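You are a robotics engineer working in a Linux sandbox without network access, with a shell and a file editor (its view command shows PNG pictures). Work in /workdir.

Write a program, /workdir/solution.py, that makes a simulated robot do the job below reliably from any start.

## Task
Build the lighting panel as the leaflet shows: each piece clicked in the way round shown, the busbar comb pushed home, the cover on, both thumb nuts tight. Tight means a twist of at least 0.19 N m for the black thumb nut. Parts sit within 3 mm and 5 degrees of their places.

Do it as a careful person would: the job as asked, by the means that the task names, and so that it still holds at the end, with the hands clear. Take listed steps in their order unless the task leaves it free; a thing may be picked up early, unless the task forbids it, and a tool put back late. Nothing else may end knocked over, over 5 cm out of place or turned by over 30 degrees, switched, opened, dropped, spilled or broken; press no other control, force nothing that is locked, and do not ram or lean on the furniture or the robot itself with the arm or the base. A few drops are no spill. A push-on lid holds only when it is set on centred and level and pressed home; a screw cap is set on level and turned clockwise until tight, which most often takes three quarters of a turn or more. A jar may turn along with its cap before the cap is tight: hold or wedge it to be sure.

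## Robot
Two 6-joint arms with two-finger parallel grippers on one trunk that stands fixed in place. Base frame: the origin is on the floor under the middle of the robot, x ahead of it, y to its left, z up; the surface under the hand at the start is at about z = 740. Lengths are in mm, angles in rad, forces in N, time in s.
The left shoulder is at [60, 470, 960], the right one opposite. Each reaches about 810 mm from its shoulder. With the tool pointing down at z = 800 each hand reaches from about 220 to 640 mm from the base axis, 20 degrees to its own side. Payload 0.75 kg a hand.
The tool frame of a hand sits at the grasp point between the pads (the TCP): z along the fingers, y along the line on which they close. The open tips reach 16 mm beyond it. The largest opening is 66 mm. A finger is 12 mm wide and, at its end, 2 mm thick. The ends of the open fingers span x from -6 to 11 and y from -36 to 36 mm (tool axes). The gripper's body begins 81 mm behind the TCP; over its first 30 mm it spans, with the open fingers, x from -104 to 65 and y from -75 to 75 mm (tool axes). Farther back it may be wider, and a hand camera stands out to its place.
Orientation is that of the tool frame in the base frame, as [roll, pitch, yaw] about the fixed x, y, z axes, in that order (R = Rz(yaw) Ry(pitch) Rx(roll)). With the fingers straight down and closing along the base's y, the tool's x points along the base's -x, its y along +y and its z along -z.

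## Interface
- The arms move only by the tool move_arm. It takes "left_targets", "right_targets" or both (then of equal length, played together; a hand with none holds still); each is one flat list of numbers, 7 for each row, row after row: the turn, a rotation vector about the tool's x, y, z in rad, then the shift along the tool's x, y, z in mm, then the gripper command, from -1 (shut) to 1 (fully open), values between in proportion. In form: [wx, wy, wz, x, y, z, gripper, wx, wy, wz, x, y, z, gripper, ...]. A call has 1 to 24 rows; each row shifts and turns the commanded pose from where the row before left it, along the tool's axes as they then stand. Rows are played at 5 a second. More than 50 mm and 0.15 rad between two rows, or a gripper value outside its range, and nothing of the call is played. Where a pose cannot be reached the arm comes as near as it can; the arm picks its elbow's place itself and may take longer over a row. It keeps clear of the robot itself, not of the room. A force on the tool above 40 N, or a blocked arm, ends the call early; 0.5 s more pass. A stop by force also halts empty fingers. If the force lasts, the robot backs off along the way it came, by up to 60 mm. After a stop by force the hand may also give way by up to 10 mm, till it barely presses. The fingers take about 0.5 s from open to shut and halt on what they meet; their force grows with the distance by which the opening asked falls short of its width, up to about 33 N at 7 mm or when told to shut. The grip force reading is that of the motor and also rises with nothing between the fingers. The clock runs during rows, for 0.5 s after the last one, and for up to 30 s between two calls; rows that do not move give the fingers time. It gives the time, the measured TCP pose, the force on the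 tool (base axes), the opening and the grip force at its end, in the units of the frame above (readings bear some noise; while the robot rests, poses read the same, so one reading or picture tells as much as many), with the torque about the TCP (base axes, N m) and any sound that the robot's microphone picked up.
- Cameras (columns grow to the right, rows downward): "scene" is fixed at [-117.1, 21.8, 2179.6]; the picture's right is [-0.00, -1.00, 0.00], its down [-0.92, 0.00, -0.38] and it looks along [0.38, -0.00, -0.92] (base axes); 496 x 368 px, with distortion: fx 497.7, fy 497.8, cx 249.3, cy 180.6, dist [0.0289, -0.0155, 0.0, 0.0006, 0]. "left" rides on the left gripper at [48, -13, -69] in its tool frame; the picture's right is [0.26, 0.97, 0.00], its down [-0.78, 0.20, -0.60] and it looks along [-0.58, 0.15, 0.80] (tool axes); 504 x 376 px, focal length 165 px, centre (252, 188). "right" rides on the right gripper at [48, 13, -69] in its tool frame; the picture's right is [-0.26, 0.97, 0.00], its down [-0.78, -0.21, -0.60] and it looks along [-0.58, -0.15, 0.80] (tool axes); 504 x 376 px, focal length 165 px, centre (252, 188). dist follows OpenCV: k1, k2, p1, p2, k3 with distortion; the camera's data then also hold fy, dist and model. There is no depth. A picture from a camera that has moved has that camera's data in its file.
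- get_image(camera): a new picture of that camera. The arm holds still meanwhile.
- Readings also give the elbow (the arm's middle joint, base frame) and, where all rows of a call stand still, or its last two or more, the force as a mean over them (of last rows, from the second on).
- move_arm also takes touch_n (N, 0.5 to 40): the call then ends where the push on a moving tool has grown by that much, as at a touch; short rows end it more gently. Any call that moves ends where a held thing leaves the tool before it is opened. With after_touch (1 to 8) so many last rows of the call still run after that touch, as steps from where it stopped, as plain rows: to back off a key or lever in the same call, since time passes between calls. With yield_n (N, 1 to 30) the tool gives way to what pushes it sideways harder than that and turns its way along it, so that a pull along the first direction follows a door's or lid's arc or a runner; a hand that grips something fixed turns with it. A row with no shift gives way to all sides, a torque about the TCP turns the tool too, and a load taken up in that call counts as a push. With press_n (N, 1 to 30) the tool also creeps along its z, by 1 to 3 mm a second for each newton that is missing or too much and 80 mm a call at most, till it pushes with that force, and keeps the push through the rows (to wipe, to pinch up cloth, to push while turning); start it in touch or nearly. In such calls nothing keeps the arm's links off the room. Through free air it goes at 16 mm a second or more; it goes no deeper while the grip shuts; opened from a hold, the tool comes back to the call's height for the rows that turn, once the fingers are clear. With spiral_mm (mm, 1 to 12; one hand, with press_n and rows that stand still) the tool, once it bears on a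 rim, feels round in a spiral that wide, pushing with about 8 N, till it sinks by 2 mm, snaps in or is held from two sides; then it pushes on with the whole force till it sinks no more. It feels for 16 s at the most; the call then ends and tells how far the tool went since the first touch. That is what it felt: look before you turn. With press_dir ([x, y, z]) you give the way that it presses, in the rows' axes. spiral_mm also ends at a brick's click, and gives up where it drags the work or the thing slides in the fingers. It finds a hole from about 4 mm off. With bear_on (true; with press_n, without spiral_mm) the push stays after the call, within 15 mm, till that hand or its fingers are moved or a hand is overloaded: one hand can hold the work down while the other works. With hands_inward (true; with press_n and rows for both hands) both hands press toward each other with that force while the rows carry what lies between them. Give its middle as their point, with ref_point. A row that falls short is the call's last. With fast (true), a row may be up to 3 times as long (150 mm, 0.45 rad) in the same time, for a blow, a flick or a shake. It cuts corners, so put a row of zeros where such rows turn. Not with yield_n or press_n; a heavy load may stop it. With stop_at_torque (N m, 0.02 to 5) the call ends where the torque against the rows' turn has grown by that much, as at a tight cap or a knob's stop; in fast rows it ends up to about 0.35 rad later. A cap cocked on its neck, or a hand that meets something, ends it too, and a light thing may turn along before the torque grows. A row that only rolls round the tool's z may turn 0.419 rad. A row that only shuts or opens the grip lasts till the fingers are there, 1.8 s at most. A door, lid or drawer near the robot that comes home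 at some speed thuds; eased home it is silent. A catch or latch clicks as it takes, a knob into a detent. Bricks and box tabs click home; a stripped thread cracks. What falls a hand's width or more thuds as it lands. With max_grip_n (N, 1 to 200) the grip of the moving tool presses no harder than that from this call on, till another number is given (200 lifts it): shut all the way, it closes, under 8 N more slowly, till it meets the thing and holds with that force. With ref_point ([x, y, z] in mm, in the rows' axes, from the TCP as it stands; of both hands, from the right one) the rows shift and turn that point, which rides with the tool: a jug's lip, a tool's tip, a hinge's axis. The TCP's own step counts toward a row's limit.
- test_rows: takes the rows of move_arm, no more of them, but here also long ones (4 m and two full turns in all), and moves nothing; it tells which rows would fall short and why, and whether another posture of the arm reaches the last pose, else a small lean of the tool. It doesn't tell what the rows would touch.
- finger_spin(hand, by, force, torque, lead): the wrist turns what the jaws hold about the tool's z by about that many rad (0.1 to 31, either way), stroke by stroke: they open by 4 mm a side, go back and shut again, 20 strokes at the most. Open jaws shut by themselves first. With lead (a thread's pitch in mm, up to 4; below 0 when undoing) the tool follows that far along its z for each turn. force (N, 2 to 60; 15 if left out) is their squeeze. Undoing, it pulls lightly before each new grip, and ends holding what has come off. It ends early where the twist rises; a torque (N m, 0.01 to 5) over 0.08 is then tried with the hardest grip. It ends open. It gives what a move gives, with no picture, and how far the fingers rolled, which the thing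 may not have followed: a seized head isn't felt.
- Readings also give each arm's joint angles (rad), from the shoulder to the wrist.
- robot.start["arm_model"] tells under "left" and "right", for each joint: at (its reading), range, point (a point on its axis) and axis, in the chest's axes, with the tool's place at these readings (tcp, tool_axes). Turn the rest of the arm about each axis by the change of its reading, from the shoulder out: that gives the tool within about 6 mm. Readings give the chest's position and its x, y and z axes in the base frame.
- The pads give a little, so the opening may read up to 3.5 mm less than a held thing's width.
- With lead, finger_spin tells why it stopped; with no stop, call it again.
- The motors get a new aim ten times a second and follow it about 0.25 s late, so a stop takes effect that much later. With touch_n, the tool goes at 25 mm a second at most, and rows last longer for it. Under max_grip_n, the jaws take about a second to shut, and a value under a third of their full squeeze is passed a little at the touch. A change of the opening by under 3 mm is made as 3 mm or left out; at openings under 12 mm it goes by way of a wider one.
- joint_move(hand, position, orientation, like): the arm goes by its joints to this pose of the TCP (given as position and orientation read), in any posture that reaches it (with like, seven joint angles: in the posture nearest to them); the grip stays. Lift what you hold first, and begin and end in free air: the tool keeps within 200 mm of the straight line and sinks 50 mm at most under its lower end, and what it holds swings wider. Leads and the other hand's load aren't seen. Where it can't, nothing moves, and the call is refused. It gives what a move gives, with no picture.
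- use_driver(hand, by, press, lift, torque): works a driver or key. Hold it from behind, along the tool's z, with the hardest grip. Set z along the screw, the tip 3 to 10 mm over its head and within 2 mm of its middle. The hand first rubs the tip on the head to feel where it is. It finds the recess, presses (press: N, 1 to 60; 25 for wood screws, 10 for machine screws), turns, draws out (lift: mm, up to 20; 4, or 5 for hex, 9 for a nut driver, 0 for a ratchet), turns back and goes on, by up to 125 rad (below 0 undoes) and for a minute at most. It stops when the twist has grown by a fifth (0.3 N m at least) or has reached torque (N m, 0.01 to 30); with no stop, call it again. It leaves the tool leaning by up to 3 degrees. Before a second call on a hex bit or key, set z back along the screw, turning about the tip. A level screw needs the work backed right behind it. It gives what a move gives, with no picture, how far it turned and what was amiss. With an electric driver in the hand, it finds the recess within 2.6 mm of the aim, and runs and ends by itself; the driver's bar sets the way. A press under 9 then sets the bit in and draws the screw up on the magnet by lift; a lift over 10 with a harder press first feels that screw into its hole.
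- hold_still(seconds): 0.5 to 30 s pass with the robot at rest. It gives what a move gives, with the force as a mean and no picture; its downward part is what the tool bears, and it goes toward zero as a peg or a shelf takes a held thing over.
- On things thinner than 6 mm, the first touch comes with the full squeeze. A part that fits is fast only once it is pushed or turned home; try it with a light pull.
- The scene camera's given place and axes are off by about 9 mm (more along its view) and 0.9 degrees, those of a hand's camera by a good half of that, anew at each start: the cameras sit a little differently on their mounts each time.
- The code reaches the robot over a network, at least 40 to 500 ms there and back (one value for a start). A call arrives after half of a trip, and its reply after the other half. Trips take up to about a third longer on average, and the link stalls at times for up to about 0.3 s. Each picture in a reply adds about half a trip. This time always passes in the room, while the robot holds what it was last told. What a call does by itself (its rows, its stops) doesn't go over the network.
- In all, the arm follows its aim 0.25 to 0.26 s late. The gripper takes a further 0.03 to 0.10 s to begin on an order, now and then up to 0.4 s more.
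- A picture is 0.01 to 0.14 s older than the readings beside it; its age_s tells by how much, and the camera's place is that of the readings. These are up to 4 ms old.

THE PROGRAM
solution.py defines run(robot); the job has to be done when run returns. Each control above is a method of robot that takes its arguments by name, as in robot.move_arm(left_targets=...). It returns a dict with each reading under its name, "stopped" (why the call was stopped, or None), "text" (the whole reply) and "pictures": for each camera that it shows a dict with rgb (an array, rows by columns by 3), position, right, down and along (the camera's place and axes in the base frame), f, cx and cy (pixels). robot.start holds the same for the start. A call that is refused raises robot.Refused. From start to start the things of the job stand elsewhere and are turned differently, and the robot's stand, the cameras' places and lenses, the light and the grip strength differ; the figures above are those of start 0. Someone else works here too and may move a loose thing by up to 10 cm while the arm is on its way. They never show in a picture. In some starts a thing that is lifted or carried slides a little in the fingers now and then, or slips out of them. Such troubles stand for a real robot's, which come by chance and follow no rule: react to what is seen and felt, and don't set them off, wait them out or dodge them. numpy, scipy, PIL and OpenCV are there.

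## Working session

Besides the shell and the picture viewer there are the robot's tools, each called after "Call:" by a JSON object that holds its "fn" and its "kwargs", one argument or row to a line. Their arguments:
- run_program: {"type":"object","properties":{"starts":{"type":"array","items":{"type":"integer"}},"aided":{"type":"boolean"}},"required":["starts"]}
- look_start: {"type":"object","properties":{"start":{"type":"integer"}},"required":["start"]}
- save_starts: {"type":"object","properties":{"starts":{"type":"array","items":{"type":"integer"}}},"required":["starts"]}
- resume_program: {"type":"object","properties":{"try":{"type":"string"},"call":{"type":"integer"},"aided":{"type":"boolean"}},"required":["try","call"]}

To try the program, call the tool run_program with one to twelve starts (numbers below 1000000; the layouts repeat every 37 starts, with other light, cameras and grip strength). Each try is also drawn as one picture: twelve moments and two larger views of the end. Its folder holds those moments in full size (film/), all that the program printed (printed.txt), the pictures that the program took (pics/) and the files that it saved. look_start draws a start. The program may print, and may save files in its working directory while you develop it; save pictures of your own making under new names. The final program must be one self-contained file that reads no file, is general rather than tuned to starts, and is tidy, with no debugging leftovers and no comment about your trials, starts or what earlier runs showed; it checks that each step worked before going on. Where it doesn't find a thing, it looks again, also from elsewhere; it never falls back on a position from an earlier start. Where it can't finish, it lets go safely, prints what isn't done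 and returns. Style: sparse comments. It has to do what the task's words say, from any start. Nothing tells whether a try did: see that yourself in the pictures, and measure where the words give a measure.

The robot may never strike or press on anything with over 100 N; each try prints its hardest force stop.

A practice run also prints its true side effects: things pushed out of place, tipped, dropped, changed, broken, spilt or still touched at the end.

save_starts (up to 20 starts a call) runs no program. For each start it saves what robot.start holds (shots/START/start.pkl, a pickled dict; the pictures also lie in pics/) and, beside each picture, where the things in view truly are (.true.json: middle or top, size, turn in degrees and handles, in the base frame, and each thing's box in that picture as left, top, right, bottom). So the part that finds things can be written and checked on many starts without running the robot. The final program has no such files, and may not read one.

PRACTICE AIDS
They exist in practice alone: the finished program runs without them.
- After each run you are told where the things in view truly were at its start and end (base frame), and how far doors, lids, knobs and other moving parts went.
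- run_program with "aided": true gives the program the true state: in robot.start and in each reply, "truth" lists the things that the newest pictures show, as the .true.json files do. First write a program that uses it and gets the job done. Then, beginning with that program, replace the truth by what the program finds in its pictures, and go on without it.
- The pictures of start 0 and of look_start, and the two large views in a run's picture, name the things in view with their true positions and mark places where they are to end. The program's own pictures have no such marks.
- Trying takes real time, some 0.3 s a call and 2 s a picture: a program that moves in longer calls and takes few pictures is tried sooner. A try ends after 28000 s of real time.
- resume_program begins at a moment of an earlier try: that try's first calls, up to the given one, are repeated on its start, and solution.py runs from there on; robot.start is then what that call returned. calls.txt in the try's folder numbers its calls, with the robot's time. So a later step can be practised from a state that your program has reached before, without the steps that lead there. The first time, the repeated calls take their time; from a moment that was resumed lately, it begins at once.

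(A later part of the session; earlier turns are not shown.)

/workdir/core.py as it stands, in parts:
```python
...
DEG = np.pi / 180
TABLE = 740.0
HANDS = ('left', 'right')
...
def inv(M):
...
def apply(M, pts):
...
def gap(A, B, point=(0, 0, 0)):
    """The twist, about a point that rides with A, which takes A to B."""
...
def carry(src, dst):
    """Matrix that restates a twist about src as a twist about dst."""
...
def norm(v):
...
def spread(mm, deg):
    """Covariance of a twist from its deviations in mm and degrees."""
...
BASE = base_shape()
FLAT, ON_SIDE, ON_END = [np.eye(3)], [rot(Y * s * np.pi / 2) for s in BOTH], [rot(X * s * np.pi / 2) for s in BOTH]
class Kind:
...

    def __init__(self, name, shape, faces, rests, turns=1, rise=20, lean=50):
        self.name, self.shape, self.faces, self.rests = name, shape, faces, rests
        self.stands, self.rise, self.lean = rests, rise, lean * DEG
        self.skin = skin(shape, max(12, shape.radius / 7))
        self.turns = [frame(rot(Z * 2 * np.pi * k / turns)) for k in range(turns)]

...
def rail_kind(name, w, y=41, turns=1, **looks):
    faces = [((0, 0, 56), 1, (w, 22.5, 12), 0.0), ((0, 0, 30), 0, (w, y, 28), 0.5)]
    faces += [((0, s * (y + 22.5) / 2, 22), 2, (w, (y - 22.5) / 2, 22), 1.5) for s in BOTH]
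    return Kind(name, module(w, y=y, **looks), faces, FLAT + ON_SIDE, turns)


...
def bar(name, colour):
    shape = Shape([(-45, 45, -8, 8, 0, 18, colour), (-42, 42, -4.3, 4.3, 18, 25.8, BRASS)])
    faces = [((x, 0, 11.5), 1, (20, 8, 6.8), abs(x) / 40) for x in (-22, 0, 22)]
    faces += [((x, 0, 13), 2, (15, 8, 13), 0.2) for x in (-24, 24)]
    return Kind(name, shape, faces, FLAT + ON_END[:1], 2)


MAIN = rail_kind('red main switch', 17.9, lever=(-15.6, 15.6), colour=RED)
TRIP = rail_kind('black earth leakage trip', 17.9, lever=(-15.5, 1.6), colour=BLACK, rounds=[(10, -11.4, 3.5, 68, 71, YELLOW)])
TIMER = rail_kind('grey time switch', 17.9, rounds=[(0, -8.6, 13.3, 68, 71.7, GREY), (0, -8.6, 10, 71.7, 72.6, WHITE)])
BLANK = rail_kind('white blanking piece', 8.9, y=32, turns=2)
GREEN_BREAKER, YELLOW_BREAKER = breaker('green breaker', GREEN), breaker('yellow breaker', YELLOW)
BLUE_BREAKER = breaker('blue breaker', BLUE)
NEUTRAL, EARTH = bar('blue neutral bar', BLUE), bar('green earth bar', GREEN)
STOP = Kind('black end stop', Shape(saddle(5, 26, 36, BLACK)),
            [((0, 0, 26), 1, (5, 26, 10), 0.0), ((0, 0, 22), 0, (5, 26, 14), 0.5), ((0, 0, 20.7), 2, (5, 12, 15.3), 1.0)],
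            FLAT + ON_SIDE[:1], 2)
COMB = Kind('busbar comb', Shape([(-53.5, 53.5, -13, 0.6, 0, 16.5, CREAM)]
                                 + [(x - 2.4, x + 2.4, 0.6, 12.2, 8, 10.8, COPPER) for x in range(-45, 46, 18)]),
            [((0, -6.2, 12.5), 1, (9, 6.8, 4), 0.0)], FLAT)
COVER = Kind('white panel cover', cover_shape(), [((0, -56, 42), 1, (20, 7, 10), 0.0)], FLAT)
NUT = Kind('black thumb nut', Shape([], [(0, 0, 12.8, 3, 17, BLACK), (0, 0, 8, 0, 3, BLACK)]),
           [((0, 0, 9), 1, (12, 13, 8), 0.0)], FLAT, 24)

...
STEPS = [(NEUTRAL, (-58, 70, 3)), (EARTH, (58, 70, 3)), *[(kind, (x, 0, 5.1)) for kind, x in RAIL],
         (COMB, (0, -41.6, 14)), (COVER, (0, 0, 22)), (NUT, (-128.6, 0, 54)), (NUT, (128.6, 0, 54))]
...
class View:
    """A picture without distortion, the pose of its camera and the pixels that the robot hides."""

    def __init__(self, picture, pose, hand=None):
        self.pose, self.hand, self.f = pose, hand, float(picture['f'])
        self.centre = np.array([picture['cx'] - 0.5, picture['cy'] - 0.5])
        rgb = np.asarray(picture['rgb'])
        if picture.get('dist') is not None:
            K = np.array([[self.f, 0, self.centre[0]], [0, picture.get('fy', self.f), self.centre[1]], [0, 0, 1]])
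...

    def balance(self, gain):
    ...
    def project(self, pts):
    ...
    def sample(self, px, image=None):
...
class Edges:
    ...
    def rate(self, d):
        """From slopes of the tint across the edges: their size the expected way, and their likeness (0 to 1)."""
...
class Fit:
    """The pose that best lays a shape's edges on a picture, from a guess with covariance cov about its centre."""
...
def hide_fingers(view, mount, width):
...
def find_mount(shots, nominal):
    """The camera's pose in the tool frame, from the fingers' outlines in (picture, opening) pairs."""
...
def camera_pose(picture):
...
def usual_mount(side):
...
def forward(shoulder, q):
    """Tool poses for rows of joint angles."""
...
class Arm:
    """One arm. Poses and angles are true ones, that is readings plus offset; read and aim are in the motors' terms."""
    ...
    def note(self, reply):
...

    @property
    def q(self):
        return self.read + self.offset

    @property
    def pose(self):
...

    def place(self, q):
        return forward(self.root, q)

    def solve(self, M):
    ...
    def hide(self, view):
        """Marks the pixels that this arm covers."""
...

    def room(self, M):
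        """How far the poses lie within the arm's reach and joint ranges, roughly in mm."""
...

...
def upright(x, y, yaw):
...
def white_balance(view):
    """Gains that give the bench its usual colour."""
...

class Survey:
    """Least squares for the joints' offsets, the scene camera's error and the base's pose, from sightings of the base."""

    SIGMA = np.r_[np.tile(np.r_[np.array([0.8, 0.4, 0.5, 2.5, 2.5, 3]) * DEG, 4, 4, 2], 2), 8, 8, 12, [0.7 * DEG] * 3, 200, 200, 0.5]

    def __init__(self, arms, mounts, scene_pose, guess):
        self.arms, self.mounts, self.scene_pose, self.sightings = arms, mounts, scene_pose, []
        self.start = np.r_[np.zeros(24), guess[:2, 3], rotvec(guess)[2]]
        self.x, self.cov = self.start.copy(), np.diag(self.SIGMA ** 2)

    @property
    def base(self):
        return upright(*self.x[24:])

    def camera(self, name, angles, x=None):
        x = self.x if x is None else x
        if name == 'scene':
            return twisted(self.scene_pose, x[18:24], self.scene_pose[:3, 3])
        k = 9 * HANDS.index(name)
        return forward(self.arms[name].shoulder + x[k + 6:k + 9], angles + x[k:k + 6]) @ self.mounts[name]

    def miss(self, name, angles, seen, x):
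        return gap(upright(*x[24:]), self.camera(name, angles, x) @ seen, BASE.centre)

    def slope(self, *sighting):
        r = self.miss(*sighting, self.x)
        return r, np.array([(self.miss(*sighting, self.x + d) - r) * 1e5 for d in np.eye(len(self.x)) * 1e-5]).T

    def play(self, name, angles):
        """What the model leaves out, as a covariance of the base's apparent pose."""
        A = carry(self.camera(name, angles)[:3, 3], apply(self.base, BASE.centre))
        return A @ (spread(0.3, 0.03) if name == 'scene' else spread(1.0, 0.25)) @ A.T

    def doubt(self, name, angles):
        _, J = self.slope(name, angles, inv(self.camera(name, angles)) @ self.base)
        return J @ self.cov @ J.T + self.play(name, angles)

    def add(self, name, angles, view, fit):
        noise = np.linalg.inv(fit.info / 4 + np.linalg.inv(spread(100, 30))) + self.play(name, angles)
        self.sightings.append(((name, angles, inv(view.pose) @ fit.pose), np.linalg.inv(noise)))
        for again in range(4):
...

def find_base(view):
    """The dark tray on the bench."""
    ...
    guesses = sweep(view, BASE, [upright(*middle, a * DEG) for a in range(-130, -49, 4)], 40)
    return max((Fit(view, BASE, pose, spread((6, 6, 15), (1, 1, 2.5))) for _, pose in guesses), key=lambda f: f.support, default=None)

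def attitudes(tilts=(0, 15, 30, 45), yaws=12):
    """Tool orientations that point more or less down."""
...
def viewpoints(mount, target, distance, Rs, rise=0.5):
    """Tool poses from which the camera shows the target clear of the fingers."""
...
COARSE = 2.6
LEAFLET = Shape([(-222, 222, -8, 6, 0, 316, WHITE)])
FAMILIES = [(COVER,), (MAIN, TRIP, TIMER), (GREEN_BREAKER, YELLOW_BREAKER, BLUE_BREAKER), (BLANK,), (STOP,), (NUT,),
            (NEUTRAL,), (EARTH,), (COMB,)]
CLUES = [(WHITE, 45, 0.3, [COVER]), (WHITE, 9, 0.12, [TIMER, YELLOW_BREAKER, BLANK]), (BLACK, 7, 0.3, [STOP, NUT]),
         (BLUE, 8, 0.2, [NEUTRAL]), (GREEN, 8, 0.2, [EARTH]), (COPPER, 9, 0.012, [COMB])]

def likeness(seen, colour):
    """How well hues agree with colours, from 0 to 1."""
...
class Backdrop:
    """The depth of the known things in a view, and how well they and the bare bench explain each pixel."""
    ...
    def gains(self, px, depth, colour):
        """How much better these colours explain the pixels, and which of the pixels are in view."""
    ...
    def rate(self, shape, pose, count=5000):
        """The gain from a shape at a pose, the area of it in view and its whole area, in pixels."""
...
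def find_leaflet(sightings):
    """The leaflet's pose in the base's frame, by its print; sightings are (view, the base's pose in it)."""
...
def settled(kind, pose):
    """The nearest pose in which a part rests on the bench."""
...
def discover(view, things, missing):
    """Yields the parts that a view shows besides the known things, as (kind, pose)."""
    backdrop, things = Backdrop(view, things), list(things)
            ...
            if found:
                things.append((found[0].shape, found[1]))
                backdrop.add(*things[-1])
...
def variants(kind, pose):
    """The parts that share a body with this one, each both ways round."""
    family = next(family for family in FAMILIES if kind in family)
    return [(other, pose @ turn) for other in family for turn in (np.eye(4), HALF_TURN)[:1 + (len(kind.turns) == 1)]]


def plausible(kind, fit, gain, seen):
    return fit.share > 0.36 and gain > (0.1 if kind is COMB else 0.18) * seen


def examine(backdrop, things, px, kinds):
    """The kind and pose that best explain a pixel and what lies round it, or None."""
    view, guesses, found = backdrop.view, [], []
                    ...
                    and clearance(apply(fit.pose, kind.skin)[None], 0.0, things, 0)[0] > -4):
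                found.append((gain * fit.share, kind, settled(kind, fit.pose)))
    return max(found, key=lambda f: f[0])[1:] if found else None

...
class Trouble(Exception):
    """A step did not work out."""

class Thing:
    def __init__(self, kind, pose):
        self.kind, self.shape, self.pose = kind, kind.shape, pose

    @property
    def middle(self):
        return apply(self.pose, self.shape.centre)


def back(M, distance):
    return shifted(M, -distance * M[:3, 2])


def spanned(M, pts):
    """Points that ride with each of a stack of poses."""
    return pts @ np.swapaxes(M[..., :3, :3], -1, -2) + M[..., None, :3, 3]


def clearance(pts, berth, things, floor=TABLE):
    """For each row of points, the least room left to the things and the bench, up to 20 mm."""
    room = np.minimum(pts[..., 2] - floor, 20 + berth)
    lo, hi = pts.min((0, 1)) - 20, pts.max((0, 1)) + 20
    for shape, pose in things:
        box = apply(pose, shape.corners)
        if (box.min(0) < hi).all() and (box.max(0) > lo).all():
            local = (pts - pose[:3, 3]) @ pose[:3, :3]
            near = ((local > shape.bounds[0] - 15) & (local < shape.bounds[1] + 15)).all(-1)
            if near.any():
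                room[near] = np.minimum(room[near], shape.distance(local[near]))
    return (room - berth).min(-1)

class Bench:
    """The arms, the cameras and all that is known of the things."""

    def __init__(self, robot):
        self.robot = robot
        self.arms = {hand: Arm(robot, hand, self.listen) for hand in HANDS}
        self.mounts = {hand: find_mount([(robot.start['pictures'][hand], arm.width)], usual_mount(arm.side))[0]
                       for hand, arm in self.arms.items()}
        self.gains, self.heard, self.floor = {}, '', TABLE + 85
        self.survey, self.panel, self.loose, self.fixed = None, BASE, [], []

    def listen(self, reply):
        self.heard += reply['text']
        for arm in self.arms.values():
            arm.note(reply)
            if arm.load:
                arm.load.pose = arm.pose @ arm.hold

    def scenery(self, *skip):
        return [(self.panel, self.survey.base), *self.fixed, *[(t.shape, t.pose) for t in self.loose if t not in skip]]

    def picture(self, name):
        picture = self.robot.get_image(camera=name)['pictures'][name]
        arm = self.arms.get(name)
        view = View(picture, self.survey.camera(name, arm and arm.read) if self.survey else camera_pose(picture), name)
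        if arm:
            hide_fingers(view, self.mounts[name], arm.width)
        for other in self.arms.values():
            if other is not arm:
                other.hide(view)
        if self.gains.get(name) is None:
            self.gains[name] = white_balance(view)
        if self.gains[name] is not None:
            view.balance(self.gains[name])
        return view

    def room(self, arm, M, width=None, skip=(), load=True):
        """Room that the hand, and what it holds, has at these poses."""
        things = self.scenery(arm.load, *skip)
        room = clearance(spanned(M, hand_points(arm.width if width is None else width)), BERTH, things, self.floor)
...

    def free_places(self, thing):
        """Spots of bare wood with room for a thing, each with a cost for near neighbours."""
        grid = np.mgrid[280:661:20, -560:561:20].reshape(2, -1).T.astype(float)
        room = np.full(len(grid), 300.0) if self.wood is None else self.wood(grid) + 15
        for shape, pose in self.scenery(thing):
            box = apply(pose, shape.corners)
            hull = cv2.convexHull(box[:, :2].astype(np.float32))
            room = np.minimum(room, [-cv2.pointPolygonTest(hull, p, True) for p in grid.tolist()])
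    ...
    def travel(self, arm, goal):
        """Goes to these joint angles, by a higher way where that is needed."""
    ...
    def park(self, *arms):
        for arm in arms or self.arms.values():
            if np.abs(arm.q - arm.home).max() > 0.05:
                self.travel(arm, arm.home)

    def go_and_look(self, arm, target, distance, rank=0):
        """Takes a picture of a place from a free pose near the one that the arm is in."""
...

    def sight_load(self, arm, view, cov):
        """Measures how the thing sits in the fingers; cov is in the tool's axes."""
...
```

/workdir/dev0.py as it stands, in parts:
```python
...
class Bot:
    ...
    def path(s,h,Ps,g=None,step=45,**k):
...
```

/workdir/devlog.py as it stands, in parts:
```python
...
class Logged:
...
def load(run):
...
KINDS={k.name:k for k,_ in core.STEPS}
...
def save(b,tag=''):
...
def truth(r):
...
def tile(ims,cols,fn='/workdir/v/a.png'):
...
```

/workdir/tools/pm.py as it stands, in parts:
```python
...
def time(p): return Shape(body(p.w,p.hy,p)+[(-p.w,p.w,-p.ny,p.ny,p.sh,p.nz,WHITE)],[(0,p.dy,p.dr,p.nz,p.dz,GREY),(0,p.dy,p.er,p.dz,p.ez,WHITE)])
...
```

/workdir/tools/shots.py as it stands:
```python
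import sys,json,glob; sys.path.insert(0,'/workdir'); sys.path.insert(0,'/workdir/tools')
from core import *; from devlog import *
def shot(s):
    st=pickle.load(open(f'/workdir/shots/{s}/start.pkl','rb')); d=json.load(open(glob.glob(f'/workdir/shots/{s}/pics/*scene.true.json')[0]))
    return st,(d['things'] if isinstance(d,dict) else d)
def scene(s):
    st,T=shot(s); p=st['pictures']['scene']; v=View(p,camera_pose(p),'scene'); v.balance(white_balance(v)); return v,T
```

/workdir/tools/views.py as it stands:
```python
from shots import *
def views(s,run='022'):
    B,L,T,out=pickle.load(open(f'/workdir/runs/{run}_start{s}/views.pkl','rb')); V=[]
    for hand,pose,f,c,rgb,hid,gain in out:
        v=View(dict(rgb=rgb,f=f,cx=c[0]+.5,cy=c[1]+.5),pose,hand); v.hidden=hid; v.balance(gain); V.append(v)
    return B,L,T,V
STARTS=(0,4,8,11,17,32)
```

```bash
cd /workdir && python - <<'EOF'
p='/workdir/src/60_sight.py'; s=open(p).read()
a=s.index('class Survey'); b=s.index('def find_base')
s=s[:a]+'''class Survey:
    """Least squares for the offsets of the joints and shoulders and the base's pose, from sightings of the base."""

    SIGMA = np.r_[np.tile(np.r_[np.array([0.8, 0.4, 0.5, 2.5, 2.5, 3]) * DEG, 4, 4, 2], 2), 200, 200, 0.5]

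    def __init__(self, arms, mounts):
        self.arms, self.mounts, self.sightings = arms, mounts, []
        self.start = np.r_[np.zeros(18), 430, 0, -np.pi / 2]
        self.x, self.cov = self.start.copy(), np.diag(self.SIGMA ** 2)

    @property
    def base(self):
        return upright(*self.x[18:])

    def camera(self, hand, angles, x=None):
        x = (self.x if x is None else x)[9 * HANDS.index(hand):]
        return forward(self.arms[hand].shoulder + x[6:9], angles + x[:6]) @ self.mounts[hand]

    def miss(self, hand, angles, seen, x):
        return gap(upright(*x[18:]), self.camera(hand, angles, x) @ seen, BASE.centre)

    def slope(self, *sighting):
        r = self.miss(*sighting, self.x)
        return r, np.array([(self.miss(*sighting, self.x + d) - r) * 1e5 for d in np.eye(len(self.x)) * 1e-5]).T

    def play(self, view):
        """What the model leaves out, as a covariance of the base's apparent pose."""
        A = carry(view.pose[:3, 3], apply(self.base, BASE.centre))
        return A @ spread(1.0, 0.25) @ A.T

    def doubt(self, view):
        _, J = self.slope(view.hand, view.angles, inv(view.pose) @ self.base)
        return J @ self.cov @ J.T + self.play(view)

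    def add(self, view, fit):
        noise = np.linalg.inv(fit.info / 4 + np.linalg.inv(spread(100, 30))) + self.play(view)
        self.sightings.append(((view.hand, view.angles, inv(view.pose) @ fit.pose), np.linalg.inv(noise)))
        for again in range(4):
            H = np.diag(self.SIGMA ** -2)
            g = H @ (self.x - self.start)
            for sighting, W in self.sightings:
                r, J = self.slope(*sighting)
                W = W / (1 + (r @ W @ r / 40 if again > 1 else 0))
                H, g = H + J.T @ W @ J, g + J.T @ W @ r
            self.cov = np.linalg.inv(H)
            self.x = self.x - self.cov @ g
        for k, hand in enumerate(HANDS):
            arm = self.arms[hand]
            arm.offset, arm.root = self.x[9 * k:9 * k + 6], arm.shoulder + self.x[9 * k + 6:9 * k + 9]


'''+s[b:]
s=s.replace('''    return max((Fit(view, BASE, pose, spread((6, 6, 15), (1, 1, 2.5))) for _, pose in guesses), key=lambda f: f.support, default=None)''','''    fits = [Fit(view, BASE, pose, spread((6, 6, 15), (2, 2, 2.5))) for _, pose in guesses]
    return max((f for f in fits if f.share > 0.35 and f.support > 150), key=lambda f: f.support, default=None)''')
open(p,'w').write(s)

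p='/workdir/src/40_view.py'; s=open(p).read()
s=s.replace('''    def __init__(self, picture, pose, hand=None):
        self.pose, self.hand, self.f = pose, hand, float(picture['f'])''','''    def __init__(self, picture, pose, hand=None, angles=None):
        self.pose, self.hand, self.angles, self.f = pose, hand, angles, float(picture['f'])''')
open(p,'w').write(s)

p='/workdir/src/30_parts.py'; s=open(p).read()
s=s.replace('''rise=20, lean=50):
        self.name, self.shape, self.faces, self.rests = name, shape, faces, rests''','''rise=20, lean=50, clarity=0.48):
        self.name, self.shape, self.faces, self.rests, self.clarity = name, shape, faces, rests, clarity''')
s=s.replace("FLAT + ON_SIDE, turns)","FLAT + ON_SIDE, turns, clarity=0.38 if w < 10 and y > 40 else 0.48)")
s=s.replace("FLAT + ON_END[:1], 2)","FLAT + ON_END[:1], 2, clarity=0.4)")
s=s.replace("(9, 6.8, 4), 0.0)], FLAT)","(9, 6.8, 4), 0.0)], FLAT, clarity=0.38)")
s=s.replace("FLAT, 24)","FLAT, 24, lean=1, clarity=0.4)")
s=s.replace("(20, 7, 10), 0.0)], FLAT)","(20, 7, 10), 0.0)], FLAT, rise=50)")
open(p,'w').write(s)

p='/workdir/src/65_find.py'; s=open(p).read()
s=s.replace('''def plausible(kind, fit, gain, seen):
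    return fit.share > 0.36 and gain > (0.1 if kind is COMB else 0.18) * seen
''','''def plausible(kind, fit, gain, seen, slack=1.0):
    return fit.share > kind.clarity * slack and gain > (0.1 if kind is COMB else 0.2) * seen * slack
''')
s=s.replace('''    family = next(family for family in FAMILIES if kind in family)
    return [(other, pose @ turn) for other in family for''','''    return [(other, pose @ turn) for other in FAMILY[kind] for''')
s=s.replace('''FAMILIES = [(COVER,), (MAIN, TRIP, TIMER), (GREEN_BREAKER, YELLOW_BREAKER, BLUE_BREAKER), (BLANK,), (STOP,), (NUT,),
            (NEUTRAL,), (EARTH,), (COMB,)]''','''FAMILY = {kind: (kind,) for kind, _ in STEPS} | {
    kind: family for family in ((MAIN, TRIP, TIMER), (GREEN_BREAKER, YELLOW_BREAKER, BLUE_BREAKER)) for kind in family}''')
s=s.replace("found.append((gain * fit.share, kind, settled(kind, fit.pose)))","found.append((gain * fit.share, Thing(kind, settled(kind, fit.pose), fit.share - kind.clarity)))")
s=s.replace("return max(found, key=lambda f: f[0])[1:] if found else None","return max(found, key=lambda f: f[0])[1] if found else None")
s=s.replace("things.append((found[0].shape, found[1]))","things.append((found.shape, found.pose))")
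s=s.replace('known things, as (kind, pose)."""','known things."""').replace('"""The kind and pose that best explain','"""The part that best explains')
s=s.replace('''def likeness(''','''class Thing:
    """A loose part; votes hold the evidence for each of its variants, grain that of its best picture."""

    def __init__(self, kind, pose, merit=0.0):
        self.kind, self.pose, self.merit = kind, pose, merit
        self.votes, self.grain = np.zeros(len(variants(kind, pose))), np.inf

    @property
    def shape(self):
        return self.kind.shape

    @property
    def middle(self):
        return apply(self.pose, self.shape.centre)

    @property
    def margin(self):
        return np.inf if len(self.votes) < 2 else np.diff(np.sort(self.votes))[-1]

    def vote(self, backdrop, pose):
        options = variants(self.kind, pose)
        self.votes += [backdrop.rate(kind.shape, pose)[0] for kind, pose in options]
        k = self.votes.argmax()
        self.kind, self.pose = options[k]
        if k % 2:
            self.votes = self.votes.reshape(-1, 2)[:, ::-1].ravel()


def likeness(''')
open(p,'w').write(s)

p='/workdir/src/70_bench.py'; s=open(p).read()
a=s.index('class Thing'); b=s.index('def back')
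s=s[:a]+s[b:]
a=s.index('class Bench'); b=s.index('    def room(self')
s=s[:a]+'''class Bench:
    """The arms, the cameras and all that is known of the things."""

    def __init__(self, robot):
        self.robot = robot
        self.arms = {hand: Arm(robot, hand, self.listen) for hand in HANDS}
        self.mounts = {hand: find_mount([(robot.start['pictures'][hand], arm.width)], usual_mount(arm.side))[0]
                       for hand, arm in self.arms.items()}
        self.survey = Survey(self.arms, self.mounts)
        self.gains, self.heard, self.floor = {}, '', TABLE + 85
        self.panel, self.leaflet, self.loose, self.fitted, self.used = BASE, None, [], [], []

    def listen(self, reply):
        self.heard += reply['text']
        for arm in self.arms.values():
            arm.note(reply)
            if arm.load:
                arm.load.pose = arm.pose @ arm.hold

    def other(self, arm):
        return self.arms[HANDS[arm.side > 0]]

    def scenery(self, *skip):
        base = self.survey.base
        fixed = [] if self.leaflet is None else [(self.panel, base), (LEAFLET, base @ self.leaflet)]
        return fixed + [(t.shape, t.pose) for t in self.loose if t not in skip]

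    def picture(self, arm, picture=None):
        hand = arm.hand
        view = View(picture or self.robot.get_image(camera=hand)['pictures'][hand], self.survey.camera(hand, arm.read), hand, arm.read)
        hide_fingers(view, self.mounts[hand], arm.width)
        self.other(arm).hide(view)
        if self.gains.get(hand) is None:
            self.gains[hand] = white_balance(view)
        if self.gains[hand] is not None:
            view.balance(self.gains[hand])
        return view

'''+s[b:]
a=s.index('    def free_places'); b=s.index('        for shape, pose in self.scenery(thing):')
s=s[:a]+'''    def free_places(self, thing):
        """Spots on the bench with room for a thing, each with a cost for near neighbours."""
        grid = np.mgrid[280:661:20, -560:561:20].reshape(2, -1).T.astype(float)
        bench = cv2.convexHull(np.float32(self.used))
        room = np.array([cv2.pointPolygonTest(bench, p, True) for p in grid.tolist()])
        room = np.where(room > 0.6 * thing.shape.radius, 300.0, 0)
'''+s[b:]
a=s.index('    def go_and_look'); b=s.index('    def sight_load')
s=s[:a]+'''    def go_and_look(self, arm, target, distance, rank=0, side=np.zeros(3)):
        """Takes a picture of a place from a free pose near the one that the arm is in, if possible from that side."""
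        M = viewpoints(self.mounts[arm.hand], target, distance, attitudes())
        M = M[arm.room(M) > 3]
        q = arm.solve(M)
        cost = np.abs(q - arm.q) @ [1, 1, 1, 0.4, 0.4, 0.3] + 6 * (1 + M[:, 2, 2]) + 8 * M[:, :3, 2] @ side
        free = (k for k in np.roll(np.argsort(cost), -7 * rank)[:90] if self.room(arm, M[k:k + 1])[0] > 12)
        for k in itertools.islice(free, 1):
            self.park(self.other(arm))
            self.travel(arm, q[k])
            return self.picture(arm)
        return None

    def calibrate(self):
        """Finds the base and the leaflet, and the errors of the joints' readings from views of the base."""
        views = [self.picture(arm, self.robot.start['pictures'][hand]) for hand, arm in self.arms.items()]
        seen = [(view, fit.pose) for view in views if (fit := self.sight_base(view, True))]
        scene = View(self.robot.start['pictures']['scene'], camera_pose(self.robot.start['pictures']['scene']))
        scene.balance(white_balance(scene))
        for arm, y in itertools.product(self.arms.values(), (0, 150, -100)):
            view = None if seen else self.go_and_look(arm, np.array([400, y * arm.side, TABLE]), 360)
            seen += [(view, fit.pose)] if view and (fit := self.sight_base(view, True)) else []
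        if not seen:
            raise Trouble('the base was not found')
        seen += [(scene, fit.pose)] if (fit := find_base(scene)) else []
        self.leaflet = find_leaflet(seen)
        for arm in self.arms.values():
            for k, (distance, rank) in enumerate(((330, 0), (300, 4), (240, 8), (260, 12), (220, 2))):
                view = self.go_and_look(arm, apply(self.survey.base, Z * 10), distance, rank)
                seen += [(view, fit.pose)] if view and (fit := self.sight_base(view, k < 2)) else []
        self.leaflet = find_leaflet(seen)
        views = [view for view, _ in seen if view.hand]
        for view in views:
            view.pose = self.survey.camera(view.hand, view.angles)
        return views

    def sight_base(self, view, afresh=False):
        """Fits the base in a view and refines the survey by it."""
        fits = [find_base(view)] if afresh else []
        if self.survey.sightings:
            fits.append(Fit(view, self.panel, self.survey.base, self.survey.doubt(view), self.scenery()[1:]))
        fit = max((f for f in fits if f and f.share > 0.33), key=lambda f: f.support, default=None)
        if fit:
            self.survey.add(view, fit)
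        return fit

    def short(self, kind):
        """How many parts with the body of this kind are not accounted for."""
        kinds = self.fitted + [thing.kind for thing in self.loose]
        return sum(k in FAMILY[kind] for k, _ in STEPS) - sum(k in FAMILY[kind] for k in kinds)

    def observe(self, view):
        """Brings what is known of the loose things up to date with a view."""
        backdrop = Backdrop(view, self.scenery(*self.loose))
        for thing in self.loose:
            backdrop.add(thing.shape, thing.pose, False)
        held = [arm.load for arm in self.arms.values()]
        for thing in [t for t in self.loose if t not in held and view.grain(t.middle) < COARSE]:
            self.check(thing, backdrop)
        if any(self.short(kind) > 0 for kind in FAMILY):
            for thing in discover(view, self.scenery(), lambda kind: self.short(kind) > -(kind.shape.radius < 60)):
                self.loose.append(thing)
                thing.grain = view.grain(thing.middle)
                thing.vote(backdrop, thing.pose)
        return backdrop

    def check(self, thing, backdrop):
        view, others = backdrop.view, self.scenery(thing)
        grain = view.grain(thing.middle)
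        _, seen, whole = backdrop.rate(thing.shape, thing.pose, 600)
        if seen <= (0.3 if thing.kind is COVER else 0.6) * whole:
            return
        rivals = [kinds for *_, kinds in CLUES if len(kinds) > 1 and set(kinds) & set(FAMILY[thing.kind])]
        if rivals and grain < 0.65 * thing.grain:
            found = examine(backdrop, others, view.project(thing.middle)[0], rivals[0])
            if found and norm(found.middle - thing.middle) < 30:
                thing.votes = thing.votes * 0 if found.kind in FAMILY[thing.kind] else found.votes
                thing.kind, thing.pose = found.kind, found.pose
        fit = Fit(view, thing.shape, thing.pose, spread((3.5, 3.5, 1.2), (0.4, 0.4, 3)), others)
        if not plausible(thing.kind, fit, *backdrop.rate(thing.shape, fit.pose)[:2], 0.7):
            self.loose.remove(thing)
            self.lost = thing.middle
        elif grain < 1.3 * thing.grain:
            thing.vote(backdrop, settled(thing.kind, fit.pose))
            thing.grain, thing.merit = min(grain, thing.grain), fit.share - thing.kind.clarity

    def look(self, target, distance, rank=0, side=np.zeros(3)):
        """Observes a place with the nearer hand that can."""
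        for arm in sorted(self.arms.values(), key=lambda a: norm(a.root - target) + 150 * bool(a.load) - 60 * a.away):
            view = self.go_and_look(arm, target, distance, rank, side)
            if view:
                return self.observe(view)
        return None

    def search(self, views=(), near=None):
        """Looks the bench over, nearest to a place first, until every part is accounted for."""
        spots = np.mgrid[230:791:35, -700:701:35, TABLE + 10:TABLE + 11].reshape(3, -1).T
        local = apply(inv(self.survey.base @ self.leaflet), spots)
        spots = spots[(np.hypot(spots[:, 0] - 60, np.abs(spots[:, 1]) - 470) < 760) & ((np.abs(local[:, 0]) > 220) | (local[:, 1] < -20))]
        apart = np.exp(-((spots[:, None] - spots) ** 2).sum(2) / 2 / 110 ** 2)
        weight = np.exp(-np.linalg.norm(spots - (self.survey.base[:3, 3] if near is None else near), axis=1) / (600 if near is None else 90))
        grain = np.full(len(spots), np.inf)
        backdrops = [self.observe(view) for view in views]
        for distance, limit, rank in ((250, 2.1, 0), (190, 1.4, 3)):
            for _ in range(16):
                for backdrop in filter(None, backdrops):
                    px, depth = backdrop.view.project(spots)
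                    open_view = backdrop.view.free(px, 20) & (backdrop.view.sample(px, backdrop.depth) > depth - 60)
                    grain = np.where(open_view, np.minimum(grain, backdrop.view.grain(spots)), grain)
                if all(self.short(kind) <= 0 for kind in FAMILY):
                    return
                if (grain < limit).all():
                    break
                k = (apart @ (weight * (grain >= limit)) * (grain >= limit)).argmax()
                backdrops, grain[apart[k] > 0.85] = [self.look(spots[k], distance, rank)], 0

'''+s[b:]
s=s.replace('''            if np.abs(arm.q - arm.home).max() > 0.05:''','''            if arm.away:''')
open(p,'w').write(s)
p='/workdir/src/50_arm.py'; s=open(p).read()
s=s.replace('''    def place(self, q):''','''    @property
    def away(self):
        return np.abs(self.q - self.home).max() > 0.05

    def place(self, q):''')
open(p,'w').write(s)
EOF
./build.sh
cat >> devlog.py <<'EOF'
def compare(b,T):
    """things vs truth, after removing the common shift"""
    T=[t for t in T if t['name'] in KINDS]; out=[]; d=[]
    for t in T:
        c=np.array(t['centre']); th=min(b.loose,key=lambda x:np.linalg.norm(x.middle-c),default=None); d.append((t,th,th.middle-c))
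    m=np.median([x[2] for x in d],axis=0); bad=[]
    for t,th,e in d:
        if np.linalg.norm(e-m)>9 or th.kind.name!=t['name']: bad.append((t['name'],th.kind.name,(e-m).round()))
    return f'{len(b.loose)} things, shift {m}, bad {bad}'
EOF
cat > solution.py <<'EOF'
import sys; sys.path.insert(0,'/workdir')
from core import *
from devlog import *
def run(robot):
    robot=Logged(robot); b=Bench(robot); V=b.calibrate(); print('calib',robot.n,len(b.survey.sightings),'%.0f'%time.process_time())
    b.search(V); print('search',robot.n,'%.0f'%time.process_time()); b.park()
    robot.get_image(camera='scene'); print(compare(b,truth(robot.last)))
    print(' '.join('%s:%.1f/%.0f/%.2f'%(t.kind.name.split()[-1][:3],t.grain,min(t.margin,999),t.merit) for t in b.loose))
    save(b); print('call',robot.n)
EOF
```

```text
(no output)
```

Call:
{"fn": "run_program", "kwargs": {
  "starts": [0,22,29,32],
  "aided": true
}}

```text
start 0: the program ran to its end; ended at 407 s after 105 calls; force stops 0; side effects: none; picture: runs/023_start0/film.png
truly, at the start (base frame, mm): busbar comb middle [332.0, 77.0, 748.0], turned 89.0 degrees; white panel cover middle [408.0, 410.0, 766.0], turned -91.0 degrees; blue neutral bar middle [574.0, 322.0, 748.0], turned -150.0 degrees; green earth bar middle [698.0, 419.0, 748.0], turned -154.0 degrees; red main switch middle [504.0, -431.0, 758.0], turned 16.0 degrees; black earth leakage trip middle [407.0, -116.0, 758.0], turned -13.0 degrees; green breaker middle [367.0, -265.0, 778.0], turned -91.0 degrees; green breaker middle [597.0, -148.0, 778.0], turned -80.0 degrees; yellow breaker middle [398.0, -327.0, 778.0], turned -68.0 degrees; blue breaker middle [334.0, -210.0, 778.0], turned -81.0 degrees; blue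 breaker middle [521.0, -268.0, 778.0], turned -107.0 degrees; grey time switch middle [634.0, -293.0, 758.0], turned -170.0 degrees; white blanking piece middle [320.0, -61.0, 749.0], turned -166.0 degrees; black end stop middle [636.0, -68.0, 745.0], turned -52.0 degrees; black thumb nut middle [766.0, -360.0, 748.0], turned 75.0 degrees; black thumb nut middle [555.0, -335.0, 748.0], turned 175.0 degrees
truly, at the end (base frame, mm): busbar comb middle [332.0, 77.0, 748.0], turned 89.0 degrees; white panel cover middle [408.0, 410.0, 766.0], turned -91.0 degrees; blue neutral bar middle [574.0, 322.0, 748.0], turned -150.0 degrees; green earth bar middle [698.0, 419.0, 748.0], turned -154.0 degrees; red main switch middle [504.0, -431.0, 758.0], turned 16.0 degrees; black earth leakage trip middle [407.0, -116.0, 758.0], turned -13.0 degrees; green breaker middle [367.0, -265.0, 778.0], turned -91.0 degrees; green breaker middle [597.0, -148.0, 778.0], turned -80.0 degrees; yellow breaker middle [398.0, -327.0, 778.0], turned -68.0 degrees; blue breaker middle [334.0, -210.0, 778.0], turned -81.0 degrees; blue breaker middle [521.0, -268.0, 778.0], turned -107.0 degrees; grey time switch middle [634.0, -293.0, 758.0], turned -170.0 degrees; white blanking piece middle [320.0, -61.0, 749.0], turned -166.0 degrees; black end stop middle [636.0, -68.0, 745.0], turned -52.0 degrees; black thumb nut middle [766.0, -360.0, 748.0], turned 75.0 degrees; black thumb nut middle [555.0, -335.0, 748.0], turned 175.0 degrees
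calib 27 11 6
search 102 127
16 things, shift [-7.59  2.84  0.2 ], bad []
cov:0.9/999/0.31 tri:1.5/6/0.21 pie:1.1/999/0.29 com:1.1/999/0.30 bre:0.9/999/0.10 sto:1.3/999/0.34 bar:1.5/999/0.13 bar:1.3/999/0.17 bre:1.1/398/0.19 bre:0.8/987/0.10 bre:1.2/520/0.16 swi:1.0/25/0.26 swi:1.1/32/0.20 bre:1.2/504/0.18 nut:1.4/999/0.10 nut:2.4/999/0.27
call 105

start 22: the program ran to its end; ended at 252 s after 63 calls; force stops 0; side effects: none; picture: runs/023_start22/film.png
truly, at the start (base frame, mm): busbar comb middle [562.0, -32.0, 748.0], turned 130.0 degrees; white panel cover middle [364.0, 178.0, 766.0], turned -81.0 degrees; blue neutral bar middle [632.0, 153.0, 748.0], turned 29.0 degrees; green earth bar middle [591.0, 287.0, 748.0], turned 57.0 degrees; red main switch middle [369.0, -683.0, 758.0], turned 20.0 degrees; black earth leakage trip middle [288.0, -354.0, 758.0], turned 71.0 degrees; green breaker middle [288.0, -496.0, 778.0], turned -90.0 degrees; green breaker middle [429.0, -405.0, 778.0], turned -100.0 degrees; yellow breaker middle [327.0, -590.0, 778.0], turned -68.0 degrees; blue breaker middle [314.0, -451.0, 778.0], turned -97.0 degrees; blue breaker middle [403.0, -495.0, 778.0], turned -88.0 degrees; grey time switch middle [570.0, -474.0, 758.0], turned 70.0 degrees; white blanking piece middle [596.0, -272.0, 749.0], turned 165.0 degrees; black end stop middle [700.0, -661.0, 745.0], turned 10.0 degrees; black thumb nut middle [474.0, -587.0, 748.0], turned 45.0 degrees; black thumb nut middle [580.0, -377.0, 748.0], turned 109.0 degrees
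truly, at the end (base frame, mm): busbar comb middle [562.0, -32.0, 748.0], turned 130.0 degrees; white panel cover middle [364.0, 178.0, 766.0], turned -81.0 degrees; blue neutral bar middle [632.0, 153.0, 748.0], turned 29.0 degrees; green earth bar middle [591.0, 287.0, 748.0], turned 57.0 degrees; red main switch middle [369.0, -683.0, 758.0], turned 20.0 degrees; black earth leakage trip middle [288.0, -354.0, 758.0], turned 71.0 degrees; green breaker middle [288.0, -496.0, 778.0], turned -90.0 degrees; green breaker middle [429.0, -405.0, 778.0], turned -100.0 degrees; yellow breaker middle [327.0, -590.0, 778.0], turned -68.0 degrees; blue breaker middle [314.0, -451.0, 778.0], turned -97.0 degrees; blue breaker middle [403.0, -495.0, 778.0], turned -88.0 degrees; grey time switch middle [570.0, -474.0, 758.0], turned 70.0 degrees; white blanking piece middle [596.0, -272.0, 749.0], turned 165.0 degrees; black end stop middle [700.0, -661.0, 745.0], turned 10.0 degrees; black thumb nut middle [474.0, -587.0, 748.0], turned 45.0 degrees; black thumb nut middle [580.0, -377.0, 748.0], turned 109.0 degrees
calib 30 12 6
search 61 89
16 things, shift [7.1  6.39 0.2 ], bad [('black earth leakage trip', 'grey time switch', array([-3., -7., -0.]))]
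cov:0.7/999/0.24 swi:1.9/85/0.20 swi:1.6/0/0.28 pie:1.3/999/0.18 bar:1.2/999/0.20 com:2.3/266/0.25 nut:1.6/999/0.18 swi:1.6/50/0.29 bre:1.2/255/0.16 bar:1.9/999/0.25 nut:1.3/999/0.27 sto:1.8/999/0.28 bre:1.3/197/0.11 bre:1.3/225/0.17 bre:1.4/273/0.28 bre:1.6/174/0.22
call 63

start 29: the program ran to its end; ended at 176 s after 49 calls; force stops 0; side effects: none; picture: runs/023_start29/film.png
truly, at the start (base frame, mm): busbar comb middle [400.0, 408.0, 748.0], turned 134.0 degrees; white panel cover middle [649.0, 611.0, 766.0], turned 110.0 degrees; blue neutral bar middle [638.0, 186.0, 748.0], turned 86.0 degrees; green earth bar middle [633.0, 362.0, 748.0], turned -76.0 degrees; red main switch middle [477.0, -264.0, 758.0], turned -105.0 degrees; black earth leakage trip middle [324.0, 29.0, 758.0], turned 9.0 degrees; green breaker middle [351.0, -156.0, 778.0], turned -89.0 degrees; green breaker middle [477.0, -77.0, 778.0], turned -84.0 degrees; yellow breaker middle [330.0, -239.0, 778.0], turned -96.0 degrees; blue breaker middle [436.0, -15.0, 778.0], turned -84.0 degrees; blue breaker middle [516.0, -154.0, 778.0], turned -93.0 degrees; grey time switch middle [646.0, -151.0, 758.0], turned 104.0 degrees; white blanking piece middle [667.0, -261.0, 749.0], turned -22.0 degrees; black end stop middle [596.0, -35.0, 745.0], turned 57.0 degrees; black thumb nut middle [649.0, 48.0, 748.0], turned 39.0 degrees; black thumb nut middle [496.0, -360.0, 748.0], turned 0.0 degrees
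truly, at the end (base frame, mm): busbar comb middle [400.0, 408.0, 748.0], turned 134.0 degrees; white panel cover middle [649.0, 611.0, 766.0], turned 110.0 degrees; blue neutral bar middle [638.0, 186.0, 748.0], turned 86.0 degrees; green earth bar middle [633.0, 362.0, 748.0], turned -76.0 degrees; red main switch middle [477.0, -264.0, 758.0], turned -105.0 degrees; black earth leakage trip middle [324.0, 29.0, 758.0], turned 9.0 degrees; green breaker middle [351.0, -156.0, 778.0], turned -89.0 degrees; green breaker middle [477.0, -77.0, 778.0], turned -84.0 degrees; yellow breaker middle [330.0, -239.0, 778.0], turned -96.0 degrees; blue breaker middle [436.0, -15.0, 778.0], turned -84.0 degrees; blue breaker middle [516.0, -154.0, 778.0], turned -93.0 degrees; grey time switch middle [646.0, -151.0, 758.0], turned 104.0 degrees; white blanking piece middle [667.0, -261.0, 749.0], turned -22.0 degrees; black end stop middle [596.0, -35.0, 745.0], turned 57.0 degrees; black thumb nut middle [649.0, 48.0, 748.0], turned 39.0 degrees; black thumb nut middle [496.0, -360.0, 748.0], turned 0.0 degrees
calib 30 11 6
search 46 58
16 things, shift [-3.99 -5.31  0.2 ], bad []
tri:1.4/95/0.09 bre:0.8/999/0.04 swi:1.2/417/0.12 bre:1.8/109/0.15 bre:1.4/345/0.09 com:1.2/999/-0.03 bre:2.0/161/0.16 bre:1.0/364/0.19 sto:1.4/999/0.23 bar:1.3/999/0.26 bar:1.2/999/0.17 nut:1.5/999/0.15 pie:1.1/999/0.29 nut:1.6/999/0.05 cov:1.7/846/0.22 swi:1.5/13/0.18
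call 49

start 32: the program ran to its end; ended at 108 s after 31 calls; force stops 0; side effects: none; picture: runs/023_start32/film.png
truly, at the start (base frame, mm): busbar comb middle [232.0, 136.0, 748.0], turned 99.0 degrees; white panel cover middle [325.0, 431.0, 766.0], turned -91.0 degrees; blue neutral bar middle [466.0, 405.0, 748.0], turned 77.0 degrees; green earth bar middle [617.0, 361.0, 748.0], turned 158.0 degrees; red main switch middle [282.0, -415.0, 758.0], turned 160.0 degrees; black earth leakage trip middle [228.0, -102.0, 758.0], turned 137.0 degrees; green breaker middle [296.0, -266.0, 778.0], turned -95.0 degrees; green breaker middle [364.0, -136.0, 778.0], turned -90.0 degrees; yellow breaker middle [290.0, -329.0, 778.0], turned -89.0 degrees; blue breaker middle [264.0, -190.0, 778.0], turned -92.0 degrees; blue breaker middle [479.0, -225.0, 778.0], turned -109.0 degrees; grey time switch middle [544.0, -60.0, 758.0], turned 3.0 degrees; white blanking piece middle [374.0, -197.0, 749.0], turned -5.0 degrees; black end stop middle [590.0, -245.0, 745.0], turned -50.0 degrees; black thumb nut middle [521.0, -153.0, 748.0], turned -58.0 degrees; black thumb nut middle [432.0, -294.0, 748.0], turned -35.0 degrees
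truly, at the end (base frame, mm): busbar comb middle [232.0, 136.0, 748.0], turned 99.0 degrees; white panel cover middle [325.0, 431.0, 766.0], turned -91.0 degrees; blue neutral bar middle [466.0, 405.0, 748.0], turned 77.0 degrees; green earth bar middle [617.0, 361.0, 748.0], turned 158.0 degrees; red main switch middle [282.0, -415.0, 758.0], turned 160.0 degrees; black earth leakage trip middle [228.0, -102.0, 758.0], turned 137.0 degrees; green breaker middle [296.0, -266.0, 778.0], turned -95.0 degrees; green breaker middle [364.0, -136.0, 778.0], turned -90.0 degrees; yellow breaker middle [290.0, -329.0, 778.0], turned -89.0 degrees; blue breaker middle [264.0, -190.0, 778.0], turned -92.0 degrees; blue breaker middle [479.0, -225.0, 778.0], turned -109.0 degrees; grey time switch middle [544.0, -60.0, 758.0], turned 3.0 degrees; white blanking piece middle [374.0, -197.0, 749.0], turned -5.0 degrees; black end stop middle [590.0, -245.0, 745.0], turned -50.0 degrees; black thumb nut middle [521.0, -153.0, 748.0], turned -58.0 degrees; black thumb nut middle [432.0, -294.0, 748.0], turned -35.0 degrees
calib 26 12 7
search 29 36
16 things, shift [-0.93 -0.18  0.08], bad [('busbar comb', 'busbar comb', array([-3., 18.,  0.])), ('black earth leakage trip', 'red main switch', array([ 1., -1., -0.]))]
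cov:2.4/999/0.31 com:1.4/999/0.11 pie:1.8/999/0.33 swi:1.9/77/0.19 bre:1.1/934/0.18 bre:1.6/139/0.20 bre:1.5/146/0.11 nut:2.0/999/0.21 bre:1.5/120/0.21 swi:1.2/0/0.24 bre:1.5/65/0.22 bar:1.0/999/0.08 nut:1.8/999/0.23 swi:1.2/73/0.36 sto:2.2/999/0.29 bar:1.8/999/0.25
call 31
```

```bash
cd /workdir
cd tools; cat > rel.py <<'EOF'
from views import *
GT=pickle.load(open('/workdir/gt.pkl','rb'))
for s in STARTS:
    T=[t for t in shot(s)[1]]
    for n,P in GT[s]:
        t=min((t for t in T if t['name']==n),key=lambda t:norm(np.array(t['centre'])-P[:3,3]))
        if t['tilt']: 
            a=lambda v:(np.arctan2(v[1],v[0])/DEG-t['yaw']+180)%360-180
            print(s,n[:10],'up',P[2,:3].round(),'z-yaw %.0f'%a(P[:3,2]),end=' | ')
    print()
EOF
python rel.py
```

```text
0 blue neutr up [-0. -1.  0.] z-yaw -90 | 0 green eart up [-0. -1.  0.] z-yaw -90 | 0 red main s up [ 1.  0. -0.] z-yaw 5 | 0 black eart up [ 1. -0. -0.] z-yaw 6 | 0 grey time  up [ 1.  0. -0.] z-yaw 6 | 0 white blan up [-1.  0. -0.] z-yaw 1 | 0 black end  up [ 1.  0. -0.] z-yaw 0 | 
4 blue neutr up [ 0. -1. -0.] z-yaw 91 | 4 green eart up [-0. -1.  0.] z-yaw -91 | 4 red main s up [ 1.  0. -0.] z-yaw 4 | 4 black eart up [ 1. -0. -0.] z-yaw 6 | 4 grey time  up [ 1. -0. -0.] z-yaw 5 | 4 white blan up [-1. -0.  0.] z-yaw -0 | 4 black end  up [ 1.  0. -0.] z-yaw -1 | 
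8 blue neutr up [-0. -1. -0.] z-yaw 91 | 8 green eart up [-0. -1. -0.] z-yaw -90 | 8 red main s up [ 1. -0. -0.] z-yaw 5 | 8 black eart up [1. 0. 0.] z-yaw 6 | 8 grey time  up [ 1. -0. -0.] z-yaw 6 | 8 white blan up [ 1. -0. -0.] z-yaw -0 | 8 black end  up [ 1.  0. -0.] z-yaw 1 | 
11 blue neutr up [ 0. -1. -0.] z-yaw -89 | 11 green eart up [-0. -1.  0.] z-yaw -90 | 11 red main s up [ 1. -0. -0.] z-yaw 5 | 11 black eart up [ 1. -0.  0.] z-yaw 8 | 11 grey time  up [ 1.  0. -0.] z-yaw 6 | 11 white blan up [ 1. -0.  0.] z-yaw -0 | 11 black end  up [ 1.  0. -0.] z-yaw 0 | 
17 blue neutr up [-0. -1. -0.] z-yaw -91 | 17 green eart up [-0. -1. -0.] z-yaw -91 | 17 red main s up [ 1. -0. -0.] z-yaw 4 | 17 black eart up [ 1. -0. -0.] z-yaw 4 | 17 grey time  up [-1. -0. -0.] z-yaw 5 | 17 black end  up [1. 0. 0.] z-yaw -1 | 
32 blue neutr up [ 0. -1. -0.] z-yaw -87 | 32 green eart up [ 0. -1. -0.] z-yaw -88 | 32 red main s up [1. 0. 0.] z-yaw 2 | 32 black eart up [1. 0. 0.] z-yaw 1 | 32 grey time  up [ 1. -0. -0.] z-yaw 2 | 32 white blan up [ 1. -0. -0.] z-yaw -3 | 32 black end  up [ 1.  0. -0.] z-yaw -3 | 
```

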